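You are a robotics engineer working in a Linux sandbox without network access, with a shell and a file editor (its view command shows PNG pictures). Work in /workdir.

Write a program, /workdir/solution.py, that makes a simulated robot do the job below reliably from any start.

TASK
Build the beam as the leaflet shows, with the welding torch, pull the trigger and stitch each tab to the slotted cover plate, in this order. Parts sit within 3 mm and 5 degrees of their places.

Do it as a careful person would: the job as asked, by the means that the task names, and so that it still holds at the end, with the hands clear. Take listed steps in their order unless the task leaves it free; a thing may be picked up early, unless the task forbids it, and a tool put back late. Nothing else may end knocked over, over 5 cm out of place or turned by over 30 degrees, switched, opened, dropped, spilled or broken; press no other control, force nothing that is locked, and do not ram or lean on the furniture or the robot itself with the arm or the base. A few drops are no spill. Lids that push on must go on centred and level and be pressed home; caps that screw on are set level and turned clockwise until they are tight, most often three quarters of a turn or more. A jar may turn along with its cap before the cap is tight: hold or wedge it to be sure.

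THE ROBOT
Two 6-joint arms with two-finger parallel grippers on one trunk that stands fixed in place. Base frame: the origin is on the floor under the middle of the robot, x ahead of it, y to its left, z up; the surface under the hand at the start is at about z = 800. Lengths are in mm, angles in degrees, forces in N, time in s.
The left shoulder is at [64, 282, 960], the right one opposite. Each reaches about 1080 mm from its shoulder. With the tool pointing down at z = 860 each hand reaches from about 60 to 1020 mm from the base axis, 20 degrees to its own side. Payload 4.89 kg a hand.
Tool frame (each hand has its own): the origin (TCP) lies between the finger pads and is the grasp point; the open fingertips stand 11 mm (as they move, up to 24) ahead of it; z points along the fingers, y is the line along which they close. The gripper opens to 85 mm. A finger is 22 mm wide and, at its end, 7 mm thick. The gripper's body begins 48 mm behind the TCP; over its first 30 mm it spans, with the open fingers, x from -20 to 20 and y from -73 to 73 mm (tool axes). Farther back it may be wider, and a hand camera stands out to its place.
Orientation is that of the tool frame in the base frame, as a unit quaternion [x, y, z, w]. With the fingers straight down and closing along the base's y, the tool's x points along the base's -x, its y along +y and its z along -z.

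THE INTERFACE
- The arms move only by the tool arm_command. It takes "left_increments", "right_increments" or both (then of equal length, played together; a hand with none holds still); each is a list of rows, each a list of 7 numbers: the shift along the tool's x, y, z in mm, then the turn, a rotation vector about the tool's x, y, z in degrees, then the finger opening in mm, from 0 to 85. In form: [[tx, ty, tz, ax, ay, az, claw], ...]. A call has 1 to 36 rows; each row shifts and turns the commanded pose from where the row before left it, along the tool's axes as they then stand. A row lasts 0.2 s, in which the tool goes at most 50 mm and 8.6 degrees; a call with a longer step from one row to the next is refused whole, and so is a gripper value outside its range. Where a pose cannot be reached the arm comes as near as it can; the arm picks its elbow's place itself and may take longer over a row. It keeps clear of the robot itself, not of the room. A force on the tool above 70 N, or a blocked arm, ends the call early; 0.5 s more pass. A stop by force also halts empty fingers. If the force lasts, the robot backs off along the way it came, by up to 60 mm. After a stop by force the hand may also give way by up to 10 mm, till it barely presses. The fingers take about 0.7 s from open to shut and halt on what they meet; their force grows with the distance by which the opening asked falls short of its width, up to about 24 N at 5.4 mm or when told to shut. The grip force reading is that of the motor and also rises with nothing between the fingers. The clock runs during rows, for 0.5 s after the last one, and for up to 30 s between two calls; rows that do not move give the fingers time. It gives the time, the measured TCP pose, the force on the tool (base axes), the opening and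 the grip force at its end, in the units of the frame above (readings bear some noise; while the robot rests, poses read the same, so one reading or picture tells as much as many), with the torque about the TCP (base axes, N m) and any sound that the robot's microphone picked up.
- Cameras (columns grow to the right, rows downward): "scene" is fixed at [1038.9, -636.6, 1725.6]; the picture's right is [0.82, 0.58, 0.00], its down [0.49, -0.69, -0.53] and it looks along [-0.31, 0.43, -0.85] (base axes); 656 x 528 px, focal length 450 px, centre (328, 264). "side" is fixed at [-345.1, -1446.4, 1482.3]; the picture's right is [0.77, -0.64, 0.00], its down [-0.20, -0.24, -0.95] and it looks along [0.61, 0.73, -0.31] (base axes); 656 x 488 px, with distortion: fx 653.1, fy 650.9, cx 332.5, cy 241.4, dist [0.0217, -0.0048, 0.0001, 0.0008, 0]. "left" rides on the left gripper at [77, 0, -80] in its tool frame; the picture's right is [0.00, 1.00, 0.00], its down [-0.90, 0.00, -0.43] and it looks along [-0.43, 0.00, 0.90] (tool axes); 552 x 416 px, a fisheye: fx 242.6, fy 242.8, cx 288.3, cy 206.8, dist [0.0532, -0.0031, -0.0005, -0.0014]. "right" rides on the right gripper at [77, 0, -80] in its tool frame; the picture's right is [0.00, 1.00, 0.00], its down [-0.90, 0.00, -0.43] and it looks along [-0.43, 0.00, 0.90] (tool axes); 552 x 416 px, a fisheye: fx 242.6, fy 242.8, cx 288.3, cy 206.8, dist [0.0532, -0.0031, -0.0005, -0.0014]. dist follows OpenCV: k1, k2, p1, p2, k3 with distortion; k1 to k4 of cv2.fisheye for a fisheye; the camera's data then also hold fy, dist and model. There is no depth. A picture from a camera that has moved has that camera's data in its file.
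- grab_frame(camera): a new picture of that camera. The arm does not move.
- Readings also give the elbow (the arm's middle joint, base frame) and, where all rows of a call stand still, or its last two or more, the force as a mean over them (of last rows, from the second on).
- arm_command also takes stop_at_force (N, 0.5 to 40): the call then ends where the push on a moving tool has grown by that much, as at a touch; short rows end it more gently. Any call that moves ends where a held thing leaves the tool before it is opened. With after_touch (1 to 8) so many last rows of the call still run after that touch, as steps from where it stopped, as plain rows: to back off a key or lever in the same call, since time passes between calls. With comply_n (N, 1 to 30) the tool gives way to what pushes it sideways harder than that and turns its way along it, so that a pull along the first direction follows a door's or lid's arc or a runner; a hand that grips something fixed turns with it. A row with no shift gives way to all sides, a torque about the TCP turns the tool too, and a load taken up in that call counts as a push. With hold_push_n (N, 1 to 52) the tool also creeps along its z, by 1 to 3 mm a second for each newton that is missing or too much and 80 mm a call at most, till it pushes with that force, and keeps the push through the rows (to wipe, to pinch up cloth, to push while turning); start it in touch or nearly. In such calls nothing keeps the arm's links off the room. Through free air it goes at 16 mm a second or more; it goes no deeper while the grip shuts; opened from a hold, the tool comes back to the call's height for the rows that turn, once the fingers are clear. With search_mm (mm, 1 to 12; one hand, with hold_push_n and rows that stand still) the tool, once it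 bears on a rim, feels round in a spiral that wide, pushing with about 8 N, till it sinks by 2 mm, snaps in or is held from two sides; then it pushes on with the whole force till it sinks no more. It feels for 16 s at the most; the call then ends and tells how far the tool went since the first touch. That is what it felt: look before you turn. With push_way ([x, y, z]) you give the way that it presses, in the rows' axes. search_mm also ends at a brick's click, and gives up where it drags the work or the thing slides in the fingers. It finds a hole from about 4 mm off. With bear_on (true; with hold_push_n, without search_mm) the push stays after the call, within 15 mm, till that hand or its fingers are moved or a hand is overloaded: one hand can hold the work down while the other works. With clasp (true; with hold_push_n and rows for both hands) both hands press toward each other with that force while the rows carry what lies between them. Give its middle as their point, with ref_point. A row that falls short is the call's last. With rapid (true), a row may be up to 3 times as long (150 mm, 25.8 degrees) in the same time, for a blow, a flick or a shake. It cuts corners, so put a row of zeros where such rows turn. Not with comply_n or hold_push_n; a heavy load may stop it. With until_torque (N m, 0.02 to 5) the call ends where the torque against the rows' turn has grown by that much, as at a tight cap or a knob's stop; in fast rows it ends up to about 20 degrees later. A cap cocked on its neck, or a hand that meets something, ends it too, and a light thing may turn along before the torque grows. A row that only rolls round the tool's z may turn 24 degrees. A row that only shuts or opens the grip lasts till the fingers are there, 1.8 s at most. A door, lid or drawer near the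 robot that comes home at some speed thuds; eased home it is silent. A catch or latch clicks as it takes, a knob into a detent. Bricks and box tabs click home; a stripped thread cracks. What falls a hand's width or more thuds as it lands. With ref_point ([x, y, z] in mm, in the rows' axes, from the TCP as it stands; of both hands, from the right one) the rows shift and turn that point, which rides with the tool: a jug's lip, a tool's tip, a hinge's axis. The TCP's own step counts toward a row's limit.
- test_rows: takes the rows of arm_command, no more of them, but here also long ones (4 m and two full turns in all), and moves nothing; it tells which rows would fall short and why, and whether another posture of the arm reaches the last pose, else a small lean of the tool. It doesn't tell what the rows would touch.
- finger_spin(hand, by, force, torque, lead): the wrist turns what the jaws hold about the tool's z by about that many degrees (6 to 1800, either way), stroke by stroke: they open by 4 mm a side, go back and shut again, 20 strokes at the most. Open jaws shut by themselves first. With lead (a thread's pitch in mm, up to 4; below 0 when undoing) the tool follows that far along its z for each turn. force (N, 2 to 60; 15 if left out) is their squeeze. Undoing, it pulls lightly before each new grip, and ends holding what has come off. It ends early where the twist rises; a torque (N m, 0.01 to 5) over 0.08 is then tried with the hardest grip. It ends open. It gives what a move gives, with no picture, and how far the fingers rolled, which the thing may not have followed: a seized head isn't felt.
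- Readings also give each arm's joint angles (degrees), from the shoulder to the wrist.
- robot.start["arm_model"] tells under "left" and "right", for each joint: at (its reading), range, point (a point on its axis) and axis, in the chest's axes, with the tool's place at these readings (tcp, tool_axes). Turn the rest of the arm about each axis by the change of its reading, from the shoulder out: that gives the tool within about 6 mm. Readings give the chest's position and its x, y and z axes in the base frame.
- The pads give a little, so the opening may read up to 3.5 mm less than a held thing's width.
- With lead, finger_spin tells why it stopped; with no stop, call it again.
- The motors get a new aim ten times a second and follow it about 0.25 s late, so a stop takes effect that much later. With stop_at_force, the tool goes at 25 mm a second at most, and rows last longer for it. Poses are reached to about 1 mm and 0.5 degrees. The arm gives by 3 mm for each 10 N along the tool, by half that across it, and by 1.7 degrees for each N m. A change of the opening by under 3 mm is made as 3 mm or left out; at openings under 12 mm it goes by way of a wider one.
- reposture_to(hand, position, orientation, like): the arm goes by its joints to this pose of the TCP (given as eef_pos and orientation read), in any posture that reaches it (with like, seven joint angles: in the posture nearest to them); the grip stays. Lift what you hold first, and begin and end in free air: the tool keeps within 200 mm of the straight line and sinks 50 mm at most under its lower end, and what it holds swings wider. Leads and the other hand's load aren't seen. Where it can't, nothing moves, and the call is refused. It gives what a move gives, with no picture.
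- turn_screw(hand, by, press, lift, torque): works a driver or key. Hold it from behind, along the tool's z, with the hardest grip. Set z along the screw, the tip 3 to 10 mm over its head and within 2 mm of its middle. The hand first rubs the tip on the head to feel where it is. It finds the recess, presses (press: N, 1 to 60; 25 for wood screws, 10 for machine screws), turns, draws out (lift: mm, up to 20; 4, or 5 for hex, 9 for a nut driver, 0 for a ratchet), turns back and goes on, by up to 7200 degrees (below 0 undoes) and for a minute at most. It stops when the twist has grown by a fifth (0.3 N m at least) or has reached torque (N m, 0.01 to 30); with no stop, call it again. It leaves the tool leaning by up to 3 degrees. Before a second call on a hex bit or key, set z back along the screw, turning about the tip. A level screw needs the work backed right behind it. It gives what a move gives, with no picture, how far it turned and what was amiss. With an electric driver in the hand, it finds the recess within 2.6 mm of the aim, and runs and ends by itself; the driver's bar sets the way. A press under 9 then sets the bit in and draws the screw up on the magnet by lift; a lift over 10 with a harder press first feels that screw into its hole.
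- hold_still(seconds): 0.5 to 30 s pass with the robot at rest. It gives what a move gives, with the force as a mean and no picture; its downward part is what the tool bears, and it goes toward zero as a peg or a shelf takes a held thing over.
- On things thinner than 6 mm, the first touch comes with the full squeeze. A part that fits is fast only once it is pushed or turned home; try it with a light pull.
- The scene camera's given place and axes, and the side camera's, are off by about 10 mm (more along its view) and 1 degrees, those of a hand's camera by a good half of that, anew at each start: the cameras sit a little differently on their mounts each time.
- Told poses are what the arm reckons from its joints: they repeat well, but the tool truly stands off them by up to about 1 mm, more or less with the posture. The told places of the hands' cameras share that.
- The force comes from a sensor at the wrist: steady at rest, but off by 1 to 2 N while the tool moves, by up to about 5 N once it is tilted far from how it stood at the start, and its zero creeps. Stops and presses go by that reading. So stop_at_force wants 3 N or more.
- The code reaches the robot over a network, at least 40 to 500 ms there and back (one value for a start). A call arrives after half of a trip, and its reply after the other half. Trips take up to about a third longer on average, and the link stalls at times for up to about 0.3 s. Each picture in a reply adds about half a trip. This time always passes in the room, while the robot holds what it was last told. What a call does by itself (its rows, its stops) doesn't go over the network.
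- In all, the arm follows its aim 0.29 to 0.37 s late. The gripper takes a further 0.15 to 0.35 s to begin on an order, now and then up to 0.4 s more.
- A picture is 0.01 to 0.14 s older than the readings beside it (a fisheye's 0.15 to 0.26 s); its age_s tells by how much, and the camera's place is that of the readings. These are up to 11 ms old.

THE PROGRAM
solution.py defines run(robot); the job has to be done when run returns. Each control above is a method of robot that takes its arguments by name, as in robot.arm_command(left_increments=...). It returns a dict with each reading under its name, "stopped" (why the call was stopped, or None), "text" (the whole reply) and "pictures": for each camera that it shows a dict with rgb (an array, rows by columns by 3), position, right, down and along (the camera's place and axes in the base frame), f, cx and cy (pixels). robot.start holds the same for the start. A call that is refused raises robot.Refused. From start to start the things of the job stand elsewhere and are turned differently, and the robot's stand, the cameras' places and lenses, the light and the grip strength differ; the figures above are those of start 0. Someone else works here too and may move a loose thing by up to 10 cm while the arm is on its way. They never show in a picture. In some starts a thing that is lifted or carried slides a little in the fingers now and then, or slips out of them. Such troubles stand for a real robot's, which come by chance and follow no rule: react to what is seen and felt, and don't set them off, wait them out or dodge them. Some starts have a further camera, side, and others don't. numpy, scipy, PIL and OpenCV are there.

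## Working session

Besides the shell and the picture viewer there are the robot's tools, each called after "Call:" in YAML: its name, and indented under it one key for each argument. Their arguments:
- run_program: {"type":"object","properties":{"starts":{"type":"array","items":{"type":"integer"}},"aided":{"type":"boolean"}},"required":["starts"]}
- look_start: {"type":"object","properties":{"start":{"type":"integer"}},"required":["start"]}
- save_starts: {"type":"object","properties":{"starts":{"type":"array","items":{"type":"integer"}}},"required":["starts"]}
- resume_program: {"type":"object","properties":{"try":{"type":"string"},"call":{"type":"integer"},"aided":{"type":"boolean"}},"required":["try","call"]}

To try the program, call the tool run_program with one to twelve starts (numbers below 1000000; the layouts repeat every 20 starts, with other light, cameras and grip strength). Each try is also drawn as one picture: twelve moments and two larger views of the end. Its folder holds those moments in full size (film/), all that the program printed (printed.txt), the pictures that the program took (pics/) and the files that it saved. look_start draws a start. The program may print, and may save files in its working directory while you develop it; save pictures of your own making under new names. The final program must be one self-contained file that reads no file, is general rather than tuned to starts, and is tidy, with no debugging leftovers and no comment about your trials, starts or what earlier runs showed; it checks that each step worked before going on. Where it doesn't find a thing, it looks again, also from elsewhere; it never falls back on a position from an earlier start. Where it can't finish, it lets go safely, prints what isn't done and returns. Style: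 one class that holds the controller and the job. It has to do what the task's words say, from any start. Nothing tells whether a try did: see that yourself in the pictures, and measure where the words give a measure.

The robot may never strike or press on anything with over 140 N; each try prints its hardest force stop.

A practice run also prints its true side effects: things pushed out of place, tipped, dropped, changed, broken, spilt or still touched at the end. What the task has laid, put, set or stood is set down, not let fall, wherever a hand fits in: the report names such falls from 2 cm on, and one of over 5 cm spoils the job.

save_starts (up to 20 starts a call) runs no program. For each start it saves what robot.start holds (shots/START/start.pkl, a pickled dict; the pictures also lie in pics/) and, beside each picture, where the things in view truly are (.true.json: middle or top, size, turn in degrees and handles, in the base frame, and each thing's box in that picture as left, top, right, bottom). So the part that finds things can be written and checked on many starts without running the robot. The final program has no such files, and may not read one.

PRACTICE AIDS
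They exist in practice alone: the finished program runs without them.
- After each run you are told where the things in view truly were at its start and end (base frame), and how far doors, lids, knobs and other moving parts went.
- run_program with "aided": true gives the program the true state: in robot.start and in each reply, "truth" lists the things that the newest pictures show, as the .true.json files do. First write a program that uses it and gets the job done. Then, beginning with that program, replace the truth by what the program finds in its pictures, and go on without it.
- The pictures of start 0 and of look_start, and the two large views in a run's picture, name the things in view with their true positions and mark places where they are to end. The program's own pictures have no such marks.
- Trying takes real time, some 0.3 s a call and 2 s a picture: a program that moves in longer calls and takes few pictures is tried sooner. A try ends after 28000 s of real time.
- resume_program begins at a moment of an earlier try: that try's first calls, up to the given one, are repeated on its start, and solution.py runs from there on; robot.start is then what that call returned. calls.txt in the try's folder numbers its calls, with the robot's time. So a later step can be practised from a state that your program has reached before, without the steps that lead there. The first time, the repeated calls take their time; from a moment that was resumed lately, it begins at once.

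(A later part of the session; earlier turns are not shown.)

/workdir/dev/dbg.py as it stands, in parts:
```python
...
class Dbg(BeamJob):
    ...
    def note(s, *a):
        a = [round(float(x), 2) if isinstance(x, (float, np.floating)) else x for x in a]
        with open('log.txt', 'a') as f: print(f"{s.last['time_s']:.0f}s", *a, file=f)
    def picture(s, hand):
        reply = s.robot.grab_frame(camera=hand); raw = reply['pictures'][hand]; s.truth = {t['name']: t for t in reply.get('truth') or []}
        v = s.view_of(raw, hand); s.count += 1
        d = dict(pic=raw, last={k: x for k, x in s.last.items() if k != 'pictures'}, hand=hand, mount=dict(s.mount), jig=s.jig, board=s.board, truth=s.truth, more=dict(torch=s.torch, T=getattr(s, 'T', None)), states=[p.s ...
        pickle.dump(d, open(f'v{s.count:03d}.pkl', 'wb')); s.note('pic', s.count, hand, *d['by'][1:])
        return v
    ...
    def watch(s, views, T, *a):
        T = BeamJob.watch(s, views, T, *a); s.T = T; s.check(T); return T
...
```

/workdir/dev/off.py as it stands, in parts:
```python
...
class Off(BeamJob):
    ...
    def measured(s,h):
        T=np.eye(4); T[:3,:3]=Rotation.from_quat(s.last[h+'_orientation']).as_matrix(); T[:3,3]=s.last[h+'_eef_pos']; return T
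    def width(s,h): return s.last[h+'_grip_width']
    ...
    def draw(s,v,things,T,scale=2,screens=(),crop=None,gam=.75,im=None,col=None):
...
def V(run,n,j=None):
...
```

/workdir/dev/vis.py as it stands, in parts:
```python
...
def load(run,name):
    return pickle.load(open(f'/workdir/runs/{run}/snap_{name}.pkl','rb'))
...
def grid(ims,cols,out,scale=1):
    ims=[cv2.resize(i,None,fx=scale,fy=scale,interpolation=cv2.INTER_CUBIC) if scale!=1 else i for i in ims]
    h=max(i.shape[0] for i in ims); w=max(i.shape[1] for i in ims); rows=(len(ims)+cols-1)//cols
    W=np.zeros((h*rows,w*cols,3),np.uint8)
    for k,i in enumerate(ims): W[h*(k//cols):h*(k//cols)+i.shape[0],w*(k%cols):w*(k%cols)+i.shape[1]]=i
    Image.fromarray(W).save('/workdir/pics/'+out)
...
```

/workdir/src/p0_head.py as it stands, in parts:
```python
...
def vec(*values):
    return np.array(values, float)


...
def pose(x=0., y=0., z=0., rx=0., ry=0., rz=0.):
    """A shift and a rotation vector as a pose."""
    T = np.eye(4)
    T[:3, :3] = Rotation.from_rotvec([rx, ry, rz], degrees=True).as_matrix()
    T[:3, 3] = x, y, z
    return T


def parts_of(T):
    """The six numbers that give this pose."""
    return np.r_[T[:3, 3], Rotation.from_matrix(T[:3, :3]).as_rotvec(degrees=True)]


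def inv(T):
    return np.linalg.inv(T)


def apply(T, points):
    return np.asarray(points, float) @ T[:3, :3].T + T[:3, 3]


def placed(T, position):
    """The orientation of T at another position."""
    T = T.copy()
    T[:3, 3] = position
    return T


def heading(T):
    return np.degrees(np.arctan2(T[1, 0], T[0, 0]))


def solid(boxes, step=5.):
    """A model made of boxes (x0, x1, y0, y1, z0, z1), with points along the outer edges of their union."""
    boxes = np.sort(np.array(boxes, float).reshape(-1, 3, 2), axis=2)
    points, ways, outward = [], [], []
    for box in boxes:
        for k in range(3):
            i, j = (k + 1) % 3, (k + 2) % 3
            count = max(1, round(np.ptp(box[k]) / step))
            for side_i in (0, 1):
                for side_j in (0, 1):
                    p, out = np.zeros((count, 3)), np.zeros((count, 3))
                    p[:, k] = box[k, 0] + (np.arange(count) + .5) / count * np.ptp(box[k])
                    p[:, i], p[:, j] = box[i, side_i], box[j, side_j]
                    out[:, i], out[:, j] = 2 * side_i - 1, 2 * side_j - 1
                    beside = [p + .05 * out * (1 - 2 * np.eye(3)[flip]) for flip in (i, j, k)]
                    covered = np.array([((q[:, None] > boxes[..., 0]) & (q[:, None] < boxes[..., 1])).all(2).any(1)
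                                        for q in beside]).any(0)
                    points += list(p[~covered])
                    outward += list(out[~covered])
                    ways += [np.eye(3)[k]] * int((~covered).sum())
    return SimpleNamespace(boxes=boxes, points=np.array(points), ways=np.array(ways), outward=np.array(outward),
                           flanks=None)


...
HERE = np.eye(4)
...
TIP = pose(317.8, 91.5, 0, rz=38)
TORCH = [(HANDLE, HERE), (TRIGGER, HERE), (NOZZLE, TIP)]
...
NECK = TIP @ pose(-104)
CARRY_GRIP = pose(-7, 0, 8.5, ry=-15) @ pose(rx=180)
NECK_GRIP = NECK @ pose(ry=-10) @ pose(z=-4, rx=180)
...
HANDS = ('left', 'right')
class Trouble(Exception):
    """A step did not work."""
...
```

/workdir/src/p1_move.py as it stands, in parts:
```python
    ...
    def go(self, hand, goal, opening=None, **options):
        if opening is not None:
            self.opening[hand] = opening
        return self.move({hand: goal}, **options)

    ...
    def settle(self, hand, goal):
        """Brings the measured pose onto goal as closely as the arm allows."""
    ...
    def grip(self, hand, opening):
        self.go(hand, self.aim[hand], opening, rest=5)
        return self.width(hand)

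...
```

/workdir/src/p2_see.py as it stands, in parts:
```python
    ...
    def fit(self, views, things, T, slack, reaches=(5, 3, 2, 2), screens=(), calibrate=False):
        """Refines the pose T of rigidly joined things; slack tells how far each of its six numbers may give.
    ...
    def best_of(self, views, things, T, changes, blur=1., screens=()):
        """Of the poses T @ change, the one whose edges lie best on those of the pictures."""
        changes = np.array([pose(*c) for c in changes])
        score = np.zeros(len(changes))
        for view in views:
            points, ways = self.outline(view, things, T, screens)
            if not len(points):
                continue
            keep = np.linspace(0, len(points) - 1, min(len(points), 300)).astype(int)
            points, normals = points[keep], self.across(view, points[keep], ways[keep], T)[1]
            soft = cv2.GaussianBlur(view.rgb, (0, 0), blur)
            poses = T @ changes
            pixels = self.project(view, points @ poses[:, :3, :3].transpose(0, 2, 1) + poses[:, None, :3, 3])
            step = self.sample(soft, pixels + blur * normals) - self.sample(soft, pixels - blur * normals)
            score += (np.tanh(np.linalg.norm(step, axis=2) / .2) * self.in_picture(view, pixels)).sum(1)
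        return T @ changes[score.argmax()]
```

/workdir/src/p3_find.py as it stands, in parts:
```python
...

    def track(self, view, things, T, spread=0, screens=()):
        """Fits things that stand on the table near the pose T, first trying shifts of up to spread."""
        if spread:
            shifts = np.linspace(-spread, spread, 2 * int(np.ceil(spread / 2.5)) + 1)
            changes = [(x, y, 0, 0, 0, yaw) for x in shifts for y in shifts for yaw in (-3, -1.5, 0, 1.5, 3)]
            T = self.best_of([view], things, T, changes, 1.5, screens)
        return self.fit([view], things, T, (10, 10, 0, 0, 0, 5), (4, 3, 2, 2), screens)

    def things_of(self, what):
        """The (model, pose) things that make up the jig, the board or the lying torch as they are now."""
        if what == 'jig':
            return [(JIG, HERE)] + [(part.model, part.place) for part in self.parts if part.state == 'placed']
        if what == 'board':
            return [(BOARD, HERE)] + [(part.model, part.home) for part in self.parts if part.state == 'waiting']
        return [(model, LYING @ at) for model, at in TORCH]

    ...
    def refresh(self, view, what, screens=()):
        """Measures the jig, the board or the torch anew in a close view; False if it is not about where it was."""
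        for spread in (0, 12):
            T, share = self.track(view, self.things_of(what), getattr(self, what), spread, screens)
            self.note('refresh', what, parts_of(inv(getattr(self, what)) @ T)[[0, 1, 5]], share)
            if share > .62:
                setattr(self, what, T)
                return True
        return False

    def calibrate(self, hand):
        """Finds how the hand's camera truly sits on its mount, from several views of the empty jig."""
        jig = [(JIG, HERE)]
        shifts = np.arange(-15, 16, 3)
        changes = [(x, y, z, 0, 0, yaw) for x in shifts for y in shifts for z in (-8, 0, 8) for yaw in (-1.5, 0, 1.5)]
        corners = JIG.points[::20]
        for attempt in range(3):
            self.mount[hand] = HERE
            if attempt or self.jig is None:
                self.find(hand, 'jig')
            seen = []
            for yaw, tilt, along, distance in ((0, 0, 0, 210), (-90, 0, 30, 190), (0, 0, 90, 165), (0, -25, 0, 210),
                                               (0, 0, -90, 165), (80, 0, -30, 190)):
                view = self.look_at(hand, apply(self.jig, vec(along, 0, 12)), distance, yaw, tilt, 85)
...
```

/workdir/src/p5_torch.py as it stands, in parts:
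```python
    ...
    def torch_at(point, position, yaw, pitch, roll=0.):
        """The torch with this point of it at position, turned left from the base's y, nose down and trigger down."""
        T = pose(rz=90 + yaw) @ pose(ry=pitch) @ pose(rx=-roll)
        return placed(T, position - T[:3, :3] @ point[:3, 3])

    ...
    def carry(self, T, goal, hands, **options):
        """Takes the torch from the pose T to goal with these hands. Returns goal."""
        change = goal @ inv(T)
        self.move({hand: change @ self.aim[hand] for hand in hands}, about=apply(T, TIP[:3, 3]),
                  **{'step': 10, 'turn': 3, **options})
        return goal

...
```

```bash
cd /workdir; cat src/p5_torch.py dev/dbg.py dev/r2.py dev/off.py dev/mk.sh
```

```text
    # ------------------------------------------------------------------ the torch

    @staticmethod
    def torch_at(point, position, yaw, pitch, roll=0.):
        """The torch with this point of it at position, turned left from the base's y, nose down and trigger down."""
        T = pose(rz=90 + yaw) @ pose(ry=pitch) @ pose(rx=-roll)
        return placed(T, position - T[:3, :3] @ point[:3, 3])

    def watch(self, views, T, grip, swing):
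        """The held torch's pose, which may have swung by up to so many degrees about a grip since it was at T."""
        things = [(model, inv(grip) @ at) for model, at in TORCH]
        G = T @ grip
        for blur, span, slides in ((2, swing, (0, 4, 8) if swing > 6 else (0,)), (1, swing / 5, (-2, 0, 2))):
            turns = np.linspace(-span, span, 15)
            changes = [(0, 0, z, roll / 2, pitch, yaw) for z in slides for roll in turns[1::3] for pitch in turns
                       for yaw in (-blur / 2, 0, blur / 2)]
            G = self.best_of(views, things, G, changes, blur)
        G, share = self.fit(views, things, G, (4, 4, 4, 4, 4, 4), (4, 3, 2, 2))
        self.note('watch', parts_of(inv(T @ grip) @ G), share)
        if share < .4:
            raise Trouble('the torch is not where the hands should have it')
        return G @ inv(grip)

    def carry(self, T, goal, hands, **options):
        """Takes the torch from the pose T to goal with these hands. Returns goal."""
        change = goal @ inv(T)
        self.move({hand: change @ self.aim[hand] for hand in hands}, about=apply(T, TIP[:3, 3]),
                  **{'step': 10, 'turn': 3, **options})
        return goal

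    def take_torch(self):
        """Picks the torch up by its handle with the right hand. Returns its pose."""
        self.find('right', 'torch')
        for _ in range(6):
            goal = self.torch @ LYING @ CARRY_GRIP
            if not self.refresh(self.look_from('right', goal @ pose(z=-90), 65), 'torch'):
                self.find('right', 'torch')
                continue
            goal = self.torch @ LYING @ CARRY_GRIP
            self.go('right', goal @ pose(z=-35), step=20, rest=1)
            self.settle('right', goal @ pose(z=-35))
            if not self.go('right', self.shifted('right', goal), step=10, stop_at_force=8):
                if self.grip('right', 0) > 28:
                    held = inv(self.aim['right']) @ self.torch @ LYING
                    self.rise('right', goal[2, 3] + 60, step=7)
                    if self.width('right') > 28:
                        return self.aim['right'] @ held
            self.grip('right', 65)
            self.rise('right', CARRY_Z)
        raise Trouble('the torch could not be picked up')

    def hand_over(self, T):
        """Gives the torch's neck to the left hand and lets its handle hang. Returns its pose."""
        stage = self.torch_at(HERE, self.jig[:3, 3] + (125, -170, 115), 20, -3)
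        neck = stage @ NECK_GRIP @ pose(z=-30)
        stage = self.reachable('left', neck) @ inv(neck) @ stage
        T = self.carry(T, placed(T, [*T[:2, 3], stage[2, 3]]), ['right'])
        T = self.carry(T, stage, ['right'], rest=3)
        views = [self.picture('right')]
        T = self.watch(views, T, CARRY_GRIP, 18)
        self.go('left', pose(z=60) @ self.reachable('left', T @ NECK_GRIP @ pose(20, 70, -70)), 55, step=45)
        for aside, back in ((70, 70), (0, 60)):
            views.append(self.look_from('left', T @ NECK_GRIP @ pose(20 * bool(aside), aside, -back)))
            T = self.watch(views, T, CARRY_GRIP, 4)
        self.go('left', self.shifted('left', T @ NECK_GRIP), step=12, rest=1, stop_at_force=8)
        if not 10 < self.grip('left', 0) < 20:
            raise Trouble('the neck of the torch was missed')
        self.hanging = self.torch_at(NECK, [*apply(stage, NECK[:3, 3])[:2], 935], 20, -17)
        T = self.carry(T, self.hanging, HANDS, rest=2)
        self.grip('right', 70)
        return self.watch([self.picture(hand) for hand in HANDS], T, NECK_GRIP, 10)

    def regrip(self, T, grip):
        """Closes the right hand on the hanging torch in this grip. Returns the torch's pose."""
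        left = self.picture('left')
        self.go('right', T @ grip, step=10, turn=5, rest=2)
        T = self.watch([left, self.picture('right')], T, NECK_GRIP, 2)
        self.settle('right', T @ grip)
        self.grip('right', 0)
        self.note('regrip', self.width('right'), self.last['right_finger_force'], self.last['right_force'])
        return T


import pickle, traceback
np.set_printoptions(suppress=True, precision=2, linewidth=200)
class Dbg(BeamJob):
    count = 0; log = None
    def __init__(s, robot):
        if 'arm_model' not in robot.start: robot.start['arm_model'] = pickle.load(open('/workdir/shots/0/start.pkl', 'rb'))['arm_model']
        BeamJob.__init__(s, robot)
    def note(s, *a):
        a = [round(float(x), 2) if isinstance(x, (float, np.floating)) else x for x in a]
        with open('log.txt', 'a') as f: print(f"{s.last['time_s']:.0f}s", *a, file=f)
    def picture(s, hand):
        reply = s.robot.grab_frame(camera=hand); raw = reply['pictures'][hand]; s.truth = {t['name']: t for t in reply.get('truth') or []}
        v = s.view_of(raw, hand); s.count += 1
        d = dict(pic=raw, last={k: x for k, x in s.last.items() if k != 'pictures'}, hand=hand, mount=dict(s.mount), jig=s.jig, board=s.board, truth=s.truth, more=dict(torch=s.torch, T=getattr(s, 'T', None)), states=[p.state for p in s.parts], by=[f.name for f in traceback.extract_stack()][-5:-1])
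        pickle.dump(d, open(f'v{s.count:03d}.pkl', 'wb')); s.note('pic', s.count, hand, *d['by'][1:])
        return v
    def move(s, goals, *a, **k):
        st = BeamJob.move(s, goals, *a, **k)
        heard = [l for l in s.last['text'].split('\n') if l.startswith('heard') or 'reach' in l or 'leant' in l]
        if (st and 'on the row' not in st) or heard: s.note('MOVE', st, heard, [f.name for f in traceback.extract_stack()][-5:-1])
        return st
    def move_back(s, starts):
        s.note('SHORT', {h: (parts_of(s.aim[h]), parts_of(s.measured(h)), s.last[h + '_joint angles']) for h in starts}, [l[:400] for l in s.last['text'].split('\n') if not l.startswith(('left_', 'right_', 'chest', 'time'))])
        BeamJob.move_back(s, starts)
    def watch(s, views, T, *a):
        T = BeamJob.watch(s, views, T, *a); s.T = T; s.check(T); return T
    def check(s, T):
        a, b, n = T[:3, :3].T
        o = ['   ypr', vec(heading(T) - 90, -np.degrees(np.arcsin(a[2])), np.degrees(np.arctan2(-b[2], n[2]))), 'H', T[:3, 3], 'tip', apply(T, TIP[:3, 3])]
        if 'truth' in s.last:
            tr = {t['name']: t for c in ('scene', 'left') for t in s.robot.grab_frame(camera=c)['truth']}
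            for name, p in (('torch trigger', (44.5, 22.7 - tr.get('torch trigger', {}).get('now', 0), 0)), ('gas nozzle', apply(TIP, (-31.5, 0, 0)))):
                if name in tr: o += [name[-7:], (vec(*tr[name]['centre']) - apply(T, p)) @ T[:3, :3], tr[name].get('now', '')]
        s.note(*o)
    def restore(s, path):
        d = pickle.load(open(path, 'rb'))
        for p, st in zip(s.parts, d.pop('states')): p.state = st
        d.pop('count', 0); s.__dict__.update(d)
    def keep(s, name):
        s.note('KEEP', name); pickle.dump({k: v for k, v in s.__dict__.items() if k not in ('robot', 'last', 'parts', 'truth')} | {'states': [p.state for p in s.parts]}, open(name + '.pkl', 'wb'))
def run(robot):
    j = Dbg(robot)
    J = np.array([t for t in robot.grab_frame(camera='scene')['truth'] if t['name'] in ('welding torch',)][0]['centre'])
    j.restore({(745, -191): '/workdir/runs/033_start6/built.pkl', (745, -291): '/workdir/runs/033_start2/built.pkl', (895, -291): '/workdir/runs/033_start15/built.pkl'}[tuple(J[:2].round().astype(int))])
    try:
        T = j.take_torch()
        T = j.hand_over(T)
        T = j.regrip(T, TRIGGER_GRIP); j.picture('right'); j.check(T)
        start = apply(T, TIP[:3, 3]); goal = apply(j.jig, vec(75, 0, 95))
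        for k in (.25, .5, .75, 1):
            T = j.carry(T, j.torch_at(TIP, start + k * (goal - start), 20 - 10 * k, -17 + 56 * k, 22 * k), HANDS, rest=2)
            j.picture('left'); j.check(T); j.note(*[j.last[h + k] for h in HANDS for k in ('_force', '_grip_width', '_finger_force')])
        for x, z in ((75, 67), (-75, 67)):
            T = j.carry(T, pose(*apply(j.jig, vec(x, 0, z)) - apply(T, TIP[:3, 3])) @ T, HANDS, rest=2); j.picture('left'); j.check(T)
        j.T = T; j.keep('hover')
    except Trouble as e:
        print('TROUBLE', e)
import sys, glob, pickle, itertools, time
sys.path.insert(0,'/workdir/dev')
from PIL import Image
from vis import grid, load
_src=''.join(open(f).read() for f in sorted(glob.glob('/workdir/src/p*.py')))
exec(_src)
np.set_printoptions(suppress=True,precision=2,linewidth=200)
class Off(BeamJob):
    def __init__(s):
        s.mount={h:np.eye(4) for h in HANDS}; s.mount[None]=np.eye(4)
    def measured(s,h):
        T=np.eye(4); T[:3,:3]=Rotation.from_quat(s.last[h+'_orientation']).as_matrix(); T[:3,3]=s.last[h+'_eef_pos']; return T
    def width(s,h): return s.last[h+'_grip_width']
    def old(s,run,name,hand):
        d=load(run,name); s.last=d['last']; v=s.view_of(d['pic'],hand); v.raw=d['pic']['rgb']; v.truth=d['reply'].get('truth'); return v
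    def draw(s,v,things,T,scale=2,screens=(),crop=None,gam=.75,im=None,col=None):
        if im is None: im=cv2.resize((255*np.clip(v.rgb*.85,0,1)**gam).astype(np.uint8),None,fx=scale,fy=scale,interpolation=cv2.INTER_CUBIC)
        p,w=s.outline(v,things,T,screens)
        if len(p):
            q,n=s.across(v,p,w,T); o,g=s.nearest_edges(v,q,n,2)
            for a,oo,gg in zip(q,o,g):
                cv2.circle(im,tuple(np.round((a+.5)*scale-.5).astype(int)),1,col or ((0,255,0) if abs(oo)<1 and gg>.037 else (255,0,0)),-1)
        if crop=='auto':
            lo=np.maximum(q.min(0)-15,0)*scale; hi=(q.max(0)+15)*scale; im=im[int(lo[1]):int(hi[1]),int(lo[0]):int(hi[0])]
        elif crop: im=im[crop[1]*scale:crop[3]*scale,crop[0]*scale:crop[2]*scale]
        return im
def gridof(*axes): return list(itertools.product(*axes))
I4=np.eye(4)
def V(run,n,j=None):
    d=pickle.load(open(glob.glob(f'/workdir/runs/{run}*')[0]+f'/v{n:03d}.pkl','rb'))
    j=j or Off()
    j.last=d['last']; j.mount=dict(d['mount']); j.jig=d['jig']; j.board=d['board']
    j.parts=parts()
    for p,st in zip(j.parts,d['states']): p.state=st
    for k,x in d.get('more',{}).items(): setattr(j,k,x)
    j.note=lambda *a: print(*a)
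    v=j.view_of(d['pic'],d['hand']); v.raw=d['pic']['rgb']; v.by=d['by']
    return j,v
class _R:
    def __init__(s): s.start=pickle.load(open('/workdir/shots/0/start.pkl','rb'))
def parts(): return BeamJob(_R()).parts
from vis import ruled
def rect(j,v,T,ur,vr,s=5,z=0,step=10,gam=.7):
    U,W=np.meshgrid(np.arange(ur[0],ur[1],1/s),np.arange(vr[0],vr[1],1/s))
    q=j.project(v,apply(T,np.stack([U,W,0*U+z],-1))).astype(np.float32)
    im=(255*np.clip(cv2.remap(v.rgb,q[...,0],q[...,1],cv2.INTER_CUBIC)*.85,0,1)**gam).astype(np.uint8)
    im=ruled(im,ur,vr,s,step)
    return im
#!/bin/bash
cd /workdir; cat src/p[0-8]*.py dev/dbg.py dev/$1.py > solution.py; python -m py_compile solution.py
```

```bash
cd /workdir; cat runs/035_start6/log.txt; ls runs/035_start6 runs/035_start6/film; cat dev/t12.py; cat dev/vis.py | head -60
```

```text
447s pic 1 right take_torch find look_from
447s find torch 0.81
460s pic 2 right run take_torch look_from
460s refresh torch [ 0.87  0.85 -1.03] 0.91
483s pic 3 right <module> run hand_over
483s watch [-0.52 -0.8   1.74 -1.54  0.6   1.23] 0.84
483s    ypr [18.42 -3.61  1.08] H [ 709.61 -206.26  913.27] tip [522.55  65.85 931.58] trigger [-0.72  0.27 -0.6 ] -0.0
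490s pic 4 left run hand_over look_from
490s watch [-0.12 -0.31 -0.47 -1.16 -0.12 -0.14] 0.91
490s    ypr [18.25 -3.49  2.22] H [ 709.58 -206.57  913.66] tip [523.33  66.24 929.49] trigger [-0.52  0.3  -0.45] -0.0  nozzle [ 0.05 -0.52 -0.75] 
494s pic 5 left run hand_over look_from
494s watch [-0.08 -0.09  0.12 -0.3   0.15 -0.02] 0.91
494s    ypr [18.2  -3.65  2.51] H [ 709.55 -206.6   913.54] tip [523.57  66.38 929.76] trigger [-0.84 -0.64 -0.35] -0.0  nozzle [-0.   -0.26 -1.04] 
509s pic 6 left <module> run hand_over
509s pic 7 right <module> run hand_over
509s watch [  0.67  -0.1    4.17  -7.01 -11.01   0.07] 0.47
509s    ypr [ 18.21 -12.73  11.75] H [ 699.   -203.92  885.08] tip [515.75  66.45 936.94] trigger [ -1.21   8.21 -10.97] -0.0  nozzle [ 0.14 -4.49 14.4 ] 
509s pic 8 left <module> run regrip
515s pic 9 right <module> run regrip
515s watch [-0.54 -0.54 -1.56  0.01 -2.69 -0.05] 0.39
runs/035_start6:
calls.txt
film
film.png
log.txt
pics
printed.txt
solution.py
v001.pkl
v002.pkl
v003.pkl
v004.pkl
v005.pkl
v006.pkl
v007.pkl
v008.pkl
v009.pkl

runs/035_start6/film:
00_438s.png
01_444s.png
02_444s.png
03_469s.png
04_484s.png
05_484s.png
06_491s.png
07_491s.png
08_495s.png
09_511s.png
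10_511s.png
11_516s.png
from off import *
j=Off(); j.axis={'left':vec(60,420)}
T=j.torch_at(HERE,vec(710,-206,914),18,-3.7)
G=pose(z=60)@j.reachable('left',T@NECK_GRIP@pose(20,70,-70)); print(G)
print(parts_of(inv(pose(400,400,1060)@DOWN)@G))
import kin
print(kin.ik('left',G[:3,3],G[:3,:3]))
import numpy as np, cv2, pickle, json
from PIL import Image
def load(run,name):
    return pickle.load(open(f'/workdir/runs/{run}/snap_{name}.pkl','rb'))
def loadpic(path):
    d=json.load(open(path+'.json')); d={k:(np.array(v) if isinstance(v,list) else v) for k,v in d.items()}
    d['rgb']=np.array(Image.open(path+'.png').convert('RGB')); return d
def proj(p,P):
    P=np.asarray(P,float); d=P-np.asarray(p['position'])
    x,y,z=d@np.asarray(p['right']),d@np.asarray(p['down']),d@np.asarray(p['along'])
    fy=p.get('fy',p['f'])
    if p.get('model')=='fisheye':
        r=np.hypot(x,y); th=np.arctan2(r,z); k=p['dist']; t2=th*th
        td=th*(1+t2*(k[0]+t2*(k[1]+t2*(k[2]+t2*k[3])))); s=td/np.maximum(r,1e-9)
        return np.stack([p['cx']+p['f']*x*s,p['cy']+fy*y*s],-1)
    x,y=x/z,y/z
    if 'dist' in p:
        k=p['dist']; r2=x*x+y*y; s=1+r2*(k[0]+r2*(k[1]+r2*k[4]))
        x,y=x*s+2*k[2]*x*y+k[3]*(r2+2*x*x),y*s+k[2]*(r2+2*y*y)+2*k[3]*x*y
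    return np.stack([p['cx']+p['f']*x,p['cy']+fy*y],-1)
def ortho(p,o,u,v,ur,vr,s=4):
    U,V=np.meshgrid(np.arange(ur[0],ur[1],1/s),np.arange(vr[0],vr[1],1/s))
    P=np.asarray(o,float)+U[...,None]*np.asarray(u,float)+V[...,None]*np.asarray(v,float)
    q=proj(p,P).astype(np.float32)
    return cv2.remap(p['rgb'],q[...,0],q[...,1],cv2.INTER_CUBIC)
def grid(ims,cols,out,scale=1):
    ims=[cv2.resize(i,None,fx=scale,fy=scale,interpolation=cv2.INTER_CUBIC) if scale!=1 else i for i in ims]
    h=max(i.shape[0] for i in ims); w=max(i.shape[1] for i in ims); rows=(len(ims)+cols-1)//cols
    W=np.zeros((h*rows,w*cols,3),np.uint8)
    for k,i in enumerate(ims): W[h*(k//cols):h*(k//cols)+i.shape[0],w*(k%cols):w*(k%cols)+i.shape[1]]=i
    Image.fromarray(W).save('/workdir/pics/'+out)
def ruled(im,ur,vr,s,step=10):
    im=im.copy()
    for u in np.arange(np.ceil(ur[0]/step)*step,ur[1],step):
        x=int(round((u-ur[0])*s)); cv2.line(im,(x,0),(x,8),(255,255,0),1); cv2.putText(im,str(int(u)),(x-10,20),0,0.35,(255,255,0),1)
    for v in np.arange(np.ceil(vr[0]/step)*step,vr[1],step):
        y=int(round((v-vr[0])*s)); cv2.line(im,(0,y),(8,y),(255,255,0),1); cv2.putText(im,str(int(v)),(10,y+4),0,0.35,(255,255,0),1)
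    return im
def ro(p,o,u,v,ur,vr,s=4,step=10,gain=1):
    im=ortho(p,o,u,v,ur,vr,s)
    if gain!=1: im=(255*(im/255.)**(1/gain)).astype(np.uint8)
    return ruled(im,ur,vr,s,step)
```

```bash
cd /workdir; cat > dev/t13.py <<'E'
from off import *
ims=[]
for n in (5,6,7,8,9):
    j,v=V('035',n)
    d=pickle.load(open(f'/workdir/runs/035_start6/v{n:03d}.pkl','rb'))
    print(n,v.by,{k:(t.get('centre'),t.get('turned')) for k,t in d['truth'].items() if 'torch' in k or 'nozzle' in k}, parts_of(j.measured('left')),parts_of(j.measured('right')),j.width('left'),j.width('right'),j.last['left_force'],j.last['left_torque'],j.last['right_force'])
    T=j.T
    if n in(6,7): T=j.torch_at(NECK,[*apply(j.T,NECK[:3,3])[:2],935],20,-17)
    if n>5: ims.append(j.draw(v,TORCH,T,scale=2)[::1])
grid(ims,2,'a.png',.7)
E
cd dev; python t13.py
```

```text
5 ['<module>', 'run', 'hand_over', 'look_from'] {'welding torch': ([633.0, -106.0, 919.0], None), 'torch trigger': ([675.0, -172.0, 915.0], None), 'gas nozzle': ([550.0, 49.0, 928.0], None)} [ 617.6    -1.4   981.4   -49.05 -162.69  -10.42] [ 711.7  -213.7   922.7   -96.14 -133.86  -15.36] 55.0 35.5 [-0.1, 0.1, 0.1] [-0.02, 0.03, -0.03] [-1.9, -2.5, -8.9]
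6 ['_run_code', '<module>', 'run', 'hand_over'] {'welding torch': ([620.0, -104.0, 900.0], None), 'torch trigger': ([658.0, -169.0, 878.0], None), 'gas nozzle': ([544.0, 46.0, 950.0], None)} [ 602.1     6.5   929.8   -45.07 -152.12  -22.94] [ 710.5  -205.4   875.2   -86.17 -124.76  -21.58] 16.3 70.1 [-0.3, -3.1, -5.1] [0.02, 0.34, -1.07] [-0.8, -0.3, -0.2]
7 ['_run_code', '<module>', 'run', 'hand_over'] {'welding torch': ([620.0, -104.0, 900.0], None), 'torch trigger': ([658.0, -169.0, 878.0], None), 'gas nozzle': ([544.0, 46.0, 950.0], None)} [ 602.1     6.5   929.8   -45.07 -152.12  -22.94] [ 710.5  -205.4   875.2   -86.17 -124.76  -21.58] 16.3 70.1 [-0.3, -3.1, -5.1] [0.02, 0.34, -1.07] [-0.8, -0.3, -0.2]
8 ['_run_code', '<module>', 'run', 'regrip'] {'welding torch': ([620.0, -104.0, 900.0], None), 'torch trigger': ([658.0, -169.0, 878.0], None), 'gas nozzle': ([544.0, 46.0, 950.0], None)} [ 602.1     6.5   929.8   -45.07 -152.12  -22.94] [ 710.5  -205.4   875.2   -86.17 -124.76  -21.58] 16.3 70.1 [-0.3, -3.1, -5.1] [0.02, 0.34, -1.07] [-0.8, -0.3, -0.2]
9 ['_run_code', '<module>', 'run', 'regrip'] {'welding torch': ([613.0, -92.0, 896.0], None), 'torch trigger': ([650.0, -157.0, 873.0], None), 'gas nozzle': ([541.0, 59.0, 950.0], None)} [ 600.8    15.8   930.    -44.53 -151.96  -23.4 ] [ 691.3  -172.9   873.   -102.11 -142.1   -26.01] 17.3 70.7 [-8.2, 25.3, -0.2] [-0.07, 0.2, -0.88] [8.4, -30.4, -1.9]
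```

View /workdir/pics/a.png

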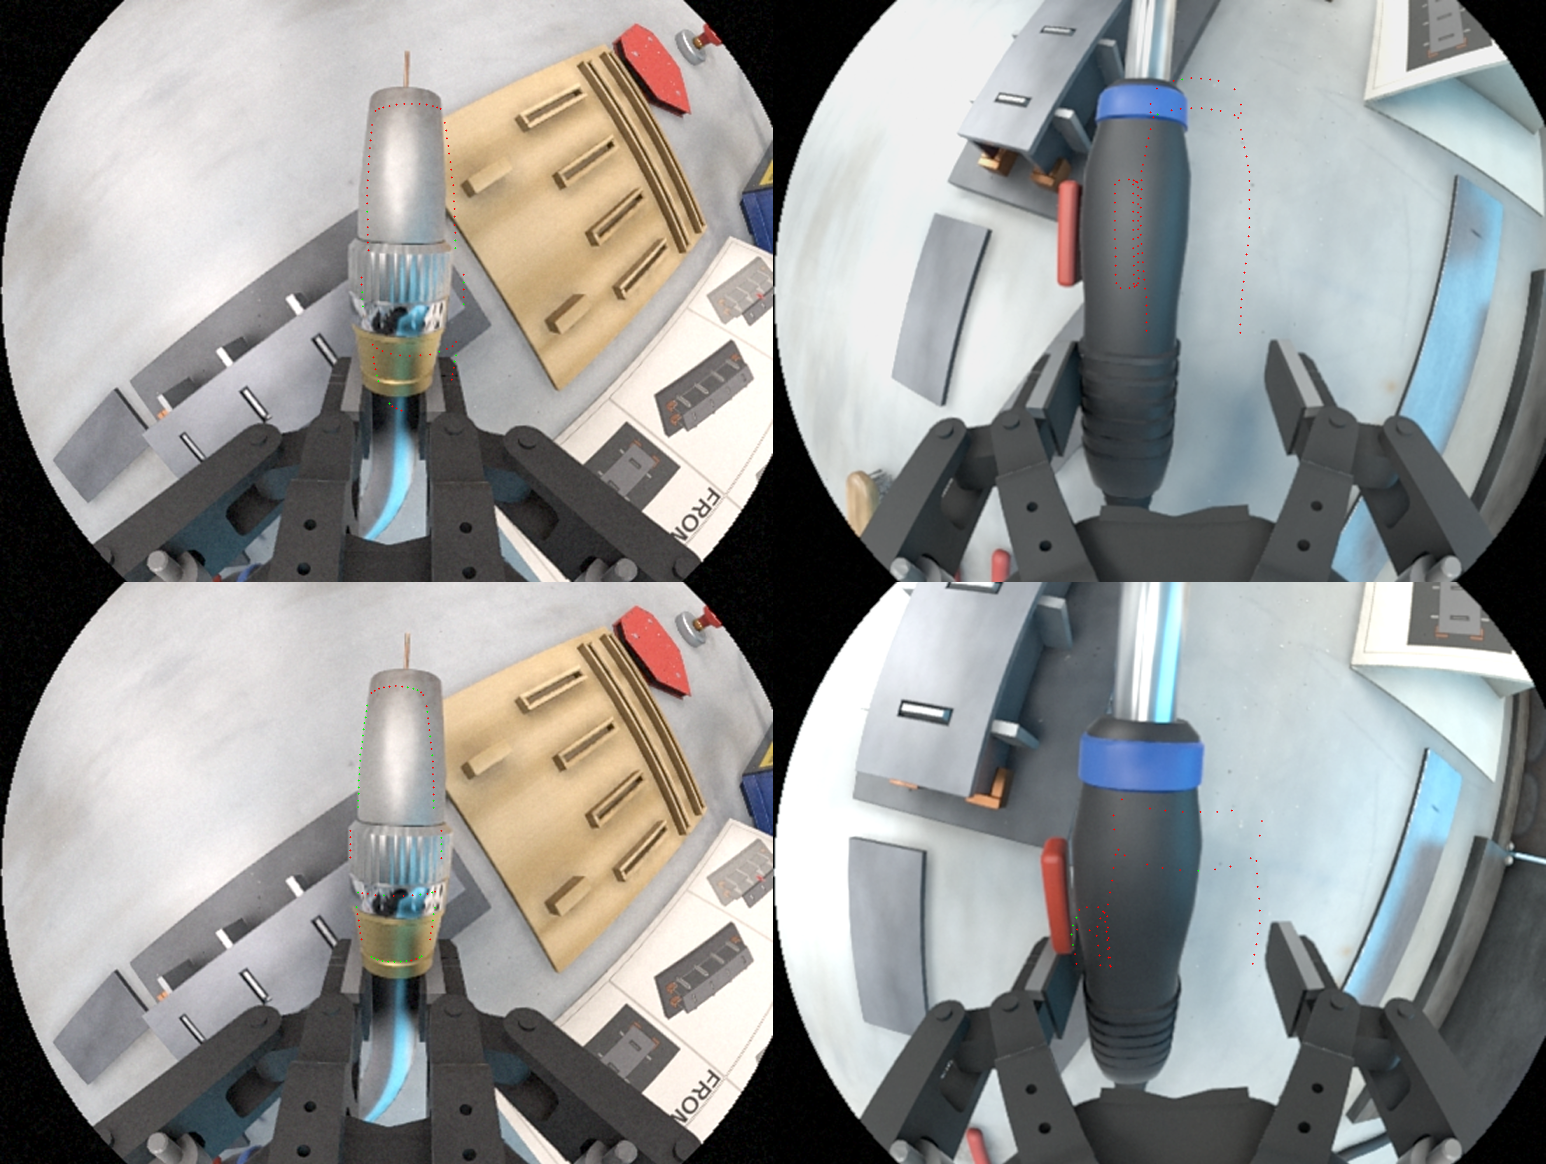

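```bash
cd /workdir; cat > dev/t13.py <<'E'
from off import *
def sweep(**spans):
    axes=[np.arange(-spans[k][0],spans[k][0]+1e-6,spans[k][1]) if k in spans else [0] for k in ('x','y','z','rx','ry','rz')]
    return np.stack(np.meshgrid(*axes),-1).reshape(-1,6)
def chk(T,d):
    a,b,n=T[:3,:3].T
    o=['ypr',vec(heading(T)-90,-np.degrees(np.arcsin(a[2])),np.degrees(np.arctan2(-b[2],n[2])))]
    tr=d['truth']
    for name,p in (('torch trigger',(44.5,22.7,0)),('gas nozzle',apply(TIP,(-31.5,0,0)))):
        if name in tr: o+=[name[-7:],(vec(*tr[name]['centre'])-apply(T,p))@T[:3,:3]]
    print(*o)
j,l=V('035',6); j,r=V('035',7)
d=pickle.load(open(f'/workdir/runs/035_start6/v007.pkl','rb'))
T=j.torch_at(NECK,[*apply(j.T,NECK[:3,3])[:2],935],20,-17)
T=l.tool@inv(NECK_GRIP); chk(T,d)
things=[(m,inv(NECK)@at) for m,at in TORCH]
G=T@NECK; t=time.time()
G=j.best_of([l],things,G,sweep(z=(8,4),ry=(10,1),rz=(4,1)),1.5); chk(G@inv(NECK),d)
G,s=j.fit([l],things,G,(4,4,4,0,4,4),(4,3,2)); print(s); chk(G@inv(NECK),d); print(parts_of(inv(l.tool@inv(NECK_GRIP)@NECK)@G))
G=j.best_of([l,r],things,G,sweep(rx=(14,1),ry=(3,1),rz=(2,.5)),2.5); chk(G@inv(NECK),d)
G,s=j.fit([l,r],things,G,(4,4,4,4,4,4),(5,4,3,2,2)); print(s,time.time()-t); chk(G@inv(NECK),d);print(parts_of(inv(l.tool@inv(NECK_GRIP)@NECK)@G))
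grid([j.draw(v,TORCH,G@inv(NECK)) for v in (l,r)],2,'a.png',.7)
E
cd dev; python t13.py
```

```text
ypr [ 18.02 -16.82  -0.7 ] trigger [ 0.6   6.37 -0.24]  nozzle [ 2.42 -1.14 -1.2 ]
ypr [ 15.87 -18.34  -2.58] trigger [ 0.73 -0.24  5.04]  nozzle [ 0.8   0.86 -3.77]
0.8571428571428571
ypr [ 16.19 -16.79  -1.27] trigger [-0.42  0.4  -0.73]  nozzle [-0.    0.51 -1.75]
[ 0.91 -0.57  0.51  0.03 -0.03 -1.75]
ypr [ 16.21 -16.18  -2.05] trigger [-0.4   0.37 -2.73]  nozzle [ 0.02  0.49 -1.75]
0.845 0.4983367919921875
ypr [ 16.15 -17.14   0.49] trigger [-0.69  0.03  0.15]  nozzle [-0.31  0.33 -0.84]
[ 1.28 -0.54  0.65 -1.57  0.81 -1.79]
```

View /workdir/pics/a.png

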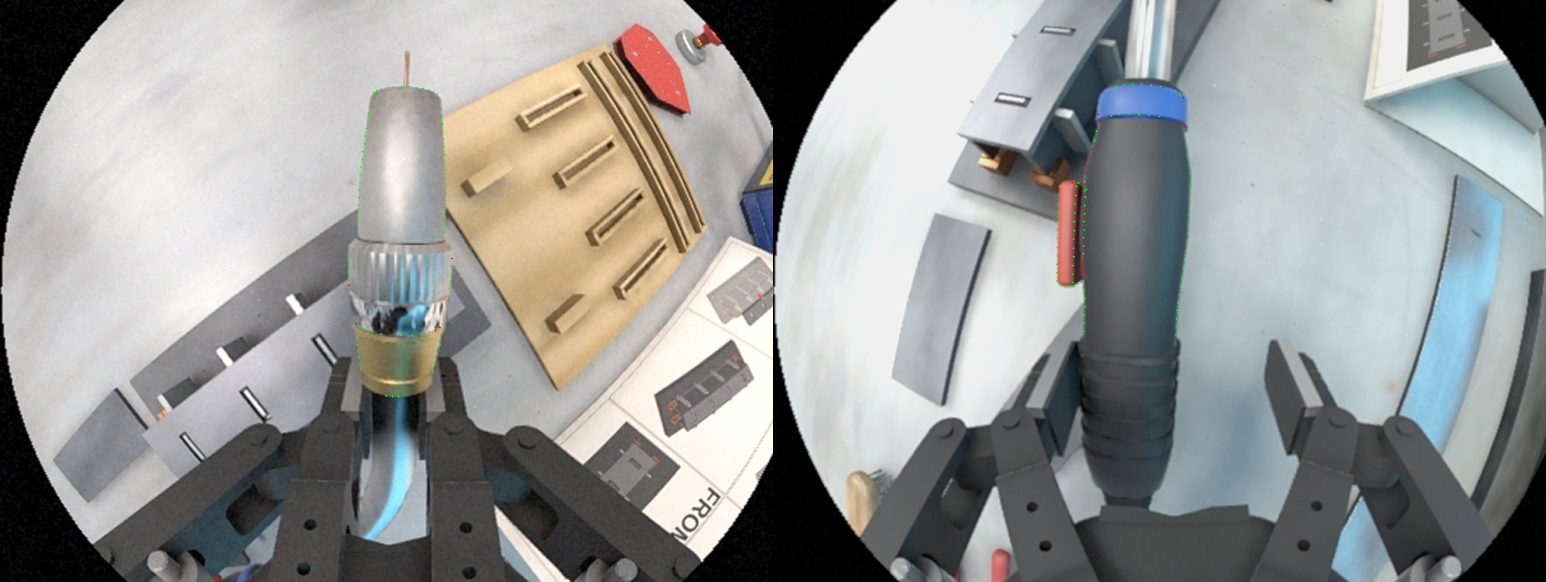

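```bash
cd /workdir; python - <<'E'
import re
s=open('src/p0_head.py').read()
s=s.replace('''def solid(boxes''','''def spread(**spans):
    """A grid of changes of pose; each of x, y, z, rx, ry, rz that is named takes (farthest, step)."""
    axes = [np.arange(-far, far + step / 2, step)
            for far, step in (spans.get(name, (0, 1)) for name in ('x', 'y', 'z', 'rx', 'ry', 'rz'))]
    return np.stack(np.meshgrid(*axes), -1).reshape(-1, 6)


def solid(boxes''')
open('src/p0_head.py','w').write(s)
s=open('src/p2_see.py').read()
s=s.replace('''        changes = np.array([pose(*c) for c in changes])
        score = np.zeros(len(changes))
''','''        changes = np.asarray(changes, float)
        poses = np.tile(HERE, (len(changes), 1, 1))
        poses[:, :3, :3] = Rotation.from_rotvec(changes[:, 3:], degrees=True).as_matrix()
        poses[:, :3, 3] = changes[:, :3]
        poses, score = T @ poses, np.zeros(len(changes))
''').replace('''            poses = T @ changes
''','').replace('return T @ changes[score.argmax()]','return poses[score.argmax()]')
open('src/p2_see.py','w').write(s)
s=open('src/p3_find.py').read()
s=s.replace('''    def track(self, view, things, T, spread=0, screens=()):
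        """Fits things that stand on the table near the pose T, first trying shifts of up to spread."""
        if spread:
            shifts = np.linspace(-spread, spread, 2 * int(np.ceil(spread / 2.5)) + 1)
            changes = [(x, y, 0, 0, 0, yaw) for x in shifts for y in shifts for yaw in (-3, -1.5, 0, 1.5, 3)]
            T = self.best_of([view], things, T, changes, 1.5, screens)
''','''    def track(self, view, things, T, far=0., screens=()):
        """Fits things that stand on the table near the pose T, first trying shifts of up to far."""
        if far:
            T = self.best_of([view], things, T, spread(x=(far, 2.5), y=(far, 2.5), rz=(3, 1.5)), 1.5, screens)
''').replace('''        for spread in (0, 12):
            T, share = self.track(view, self.things_of(what), getattr(self, what), spread, screens)''','''        for far in (0, 12.5):
            T, share = self.track(view, self.things_of(what), getattr(self, what), far, screens)''').replace('''        shifts = np.arange(-15, 16, 3)
        changes = [(x, y, z, 0, 0, yaw) for x in shifts for y in shifts for z in (-8, 0, 8) for yaw in (-1.5, 0, 1.5)]
''','''        changes = spread(x=(15, 3), y=(15, 3), z=(8, 8), rz=(1.5, 1.5))
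''')
open('src/p3_find.py','w').write(s)
s=open('src/p5_torch.py').read()
a=s.index('    def watch('); b=s.index('    def carry(')
s=s[:a]+'''    def watch(self, views, T, pivot, *searches):
        """The held torch's pose, which may have moved about the pivot on it since it was at T.

        Each search is (how many of the views it uses, the changes that it tries, the blur that it tries them with).
        """
        things = [(model, inv(pivot) @ at) for model, at in TORCH]
        G = T @ pivot
        for count, changes, blur in searches:
            G = self.best_of(views[:count], things, G, changes, blur)
            G, share = self.fit(views[:count], things, G, (4, 4, 4, 4, 4, 4), (5, 4, 3, 2, 2))
        self.note('watch', parts_of(inv(T @ pivot) @ G), share)
        if share < .55:
            raise Trouble('the torch is not where the hands should have it')
        return G @ inv(pivot)

    def watch_carried(self, views, T):
        return self.watch(views, T, CARRY_GRIP, (len(views), spread(z=(8, 4), rx=(6, 3), ry=(18, 2), rz=(1, 1)), 2))

    def watch_hanging(self, T):
        return self.watch([self.picture(hand) for hand in HANDS], T, NECK,
                          (1, spread(x=(4, 2), z=(8, 4), ry=(12, 1), rz=(4, 1)), 1.5),
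                          (2, spread(rx=(14, 1), ry=(3, 1), rz=(2, .5)), 2.5))

'''+s[b:]
s=s.replace("T = self.watch(views, T, CARRY_GRIP, 18)","T = self.watch_carried(views, T)").replace("T = self.watch(views, T, CARRY_GRIP, 4)","T = self.watch_carried(views, T)")
a=s.index("        self.grip('right', 70)")
s=s[:a]+'''        return T

    def regrip(self, T, grip):
        """Moves the right hand to this grip on the torch, which hangs from the left hand meanwhile.

        Returns the torch's pose.
        """
        held = inv(self.measured('left')) @ T
        self.grip('right', 85)
        T = self.watch_hanging(self.measured('left') @ held)
        here = inv(T) @ self.measured('right')
        self.go('right', T @ placed(grip, (here[0, 3], grip[1, 3], max(here[2, 3], grip[2, 3]))), step=10, turn=5)
        self.go('right', T @ grip, step=10, turn=5, rest=2)
        T = self.watch_hanging(T)
        self.settle('right', T @ grip)
        self.grip('right', 0)
        self.note('regrip', self.width('right'), self.last['right_finger_force'], self.last['right_force'], self.last['text'][-200:])
        return T
'''
open('src/p5_torch.py','w').write(s)
s=open('dev/dbg.py').read()
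s=s.replace("def watch(s, views, T, *a):","def watch(s, views, T, *a):")
open('dev/dbg.py','w').write(s)
E
dev/mk.sh r2; grep -n "grip\|finger" runs/035_start6/calls.txt | head -3; tail -22 runs/035_start6/calls.txt | cut -c1-150
```

```text
227 484.4 s grab_frame
228 485.0 s grab_frame
229 488.3 s arm_command
230 490.1 s arm_command
231 490.5 s grab_frame
232 491.3 s grab_frame
233 491.8 s grab_frame
234 493.9 s arm_command
235 494.2 s grab_frame
236 495.1 s grab_frame
237 495.7 s grab_frame
238 499.6 s arm_command
239 502.6 s arm_command
240 505.9 s arm_command
241 509.3 s arm_command
242 509.6 s grab_frame
243 510.2 s grab_frame
244 511.0 s grab_frame
245 511.5 s grab_frame
246 512.1 s grab_frame
247 514.7 s arm_command
248 515.2 s grab_frame
```

Call:
resume_program:
  try: "033_start6"
  call: 210
  aided: true

```text
start 6: the program ran to its end; ended at 565 s after 73 calls; force stops 0; side effects: torch trigger is still touched; picture: runs/036_start6/film.png
truly, at the start (base frame, mm): long notched rail middle [615.0, 347.0, 829.0], turned 0.0 degrees; long notched rail middle [615.0, 307.0, 829.0], turned 0.0 degrees; short cross rib middle [534.0, 237.0, 831.0], turned -90.0 degrees; short cross rib middle [588.0, 237.0, 831.0], turned -90.0 degrees; short cross rib middle [642.0, 237.0, 831.0], turned -90.0 degrees; short cross rib middle [696.0, 237.0, 831.0], turned -90.0 degrees; slotted cover plate middle [615.0, 141.0, 827.0], turned 0.0 degrees; welding torch middle [745.0, -191.0, 814.0], turned -144.0 degrees; beam jig middle [585.0, -35.0, 813.0], turned -90.0 degrees; trigger mode dial middle [730.0, 545.0, 1068.0], turned to 0.0 degrees (shut 0.0, open 70.0); steel test coupon middle [550.0, -235.0, 803.0], turned -86.0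 degrees; steel test coupon middle [658.0, -241.0, 803.0], turned -109.0 degrees; gas nozzle middle [720.0, -17.0, 813.0], turned -144.0 degrees; gas test button middle [733.0, 612.0, 985.0], slid to -0.0 (shut 0.0, open 4.0); torch trigger middle [761.0, -268.0, 815.0], slid to -0.0 (shut 0.0, open 4.0); welding magnet middle [555.0, 426.0, 808.0], turned 10.0 degrees
truly, at the end (base frame, mm): long notched rail middle [565.0, -36.0, 832.0], turned -90.0 degrees; long notched rail middle [605.0, -36.0, 832.0], turned -90.0 degrees; short cross rib middle [585.0, -111.0, 834.0], turned 1.0 degrees; short cross rib middle [585.0, -61.0, 834.0], turned 0.0 degrees; short cross rib middle [584.0, -11.0, 834.0], turned 0.0 degrees; short cross rib middle [584.0, 39.0, 834.0], turned 0.0 degrees; slotted cover plate middle [585.0, -36.0, 854.0], turned -90.0 degrees; welding torch middle [652.0, -242.0, 1010.0], turned -132.0 degrees; torch trigger middle [684.0, -293.0, 1062.0], slid to 4.0 (shut 0.0, open 4.0); gas nozzle middle [601.0, -119.0, 895.0], turned -132.0 degrees; steel test coupon middle [658.0, -241.0, 803.0], turned -109.0 degrees; beam jig middle [585.0, -35.0, 813.0], turned -90.0 degrees; steel test coupon middle [550.0, -235.0, 803.0], turned -86.0 degrees; flat steel plate middle [873.0, -168.0, 803.0], turned -92.0 degrees; pliers middle [632.0, -462.0, 808.0], turned -82.0 degrees; wire brush middle [545.0, -500.0, 820.0], turned 93.0 degrees
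truly, parts that move: trigger mode dial turns from 0 (shut) to 70 (open) degrees: 0 at the start, 0 to 0 on the way, 0 at the end; gas test button slides from 0 (shut) to 4 (open) mm: -0 at the start, -0 to -0 on the way, -0 at the end; torch trigger slides from 0 (shut) to 4 (open) mm: -0 at the start, -0 to 4.1 on the way, 4 at the end
```

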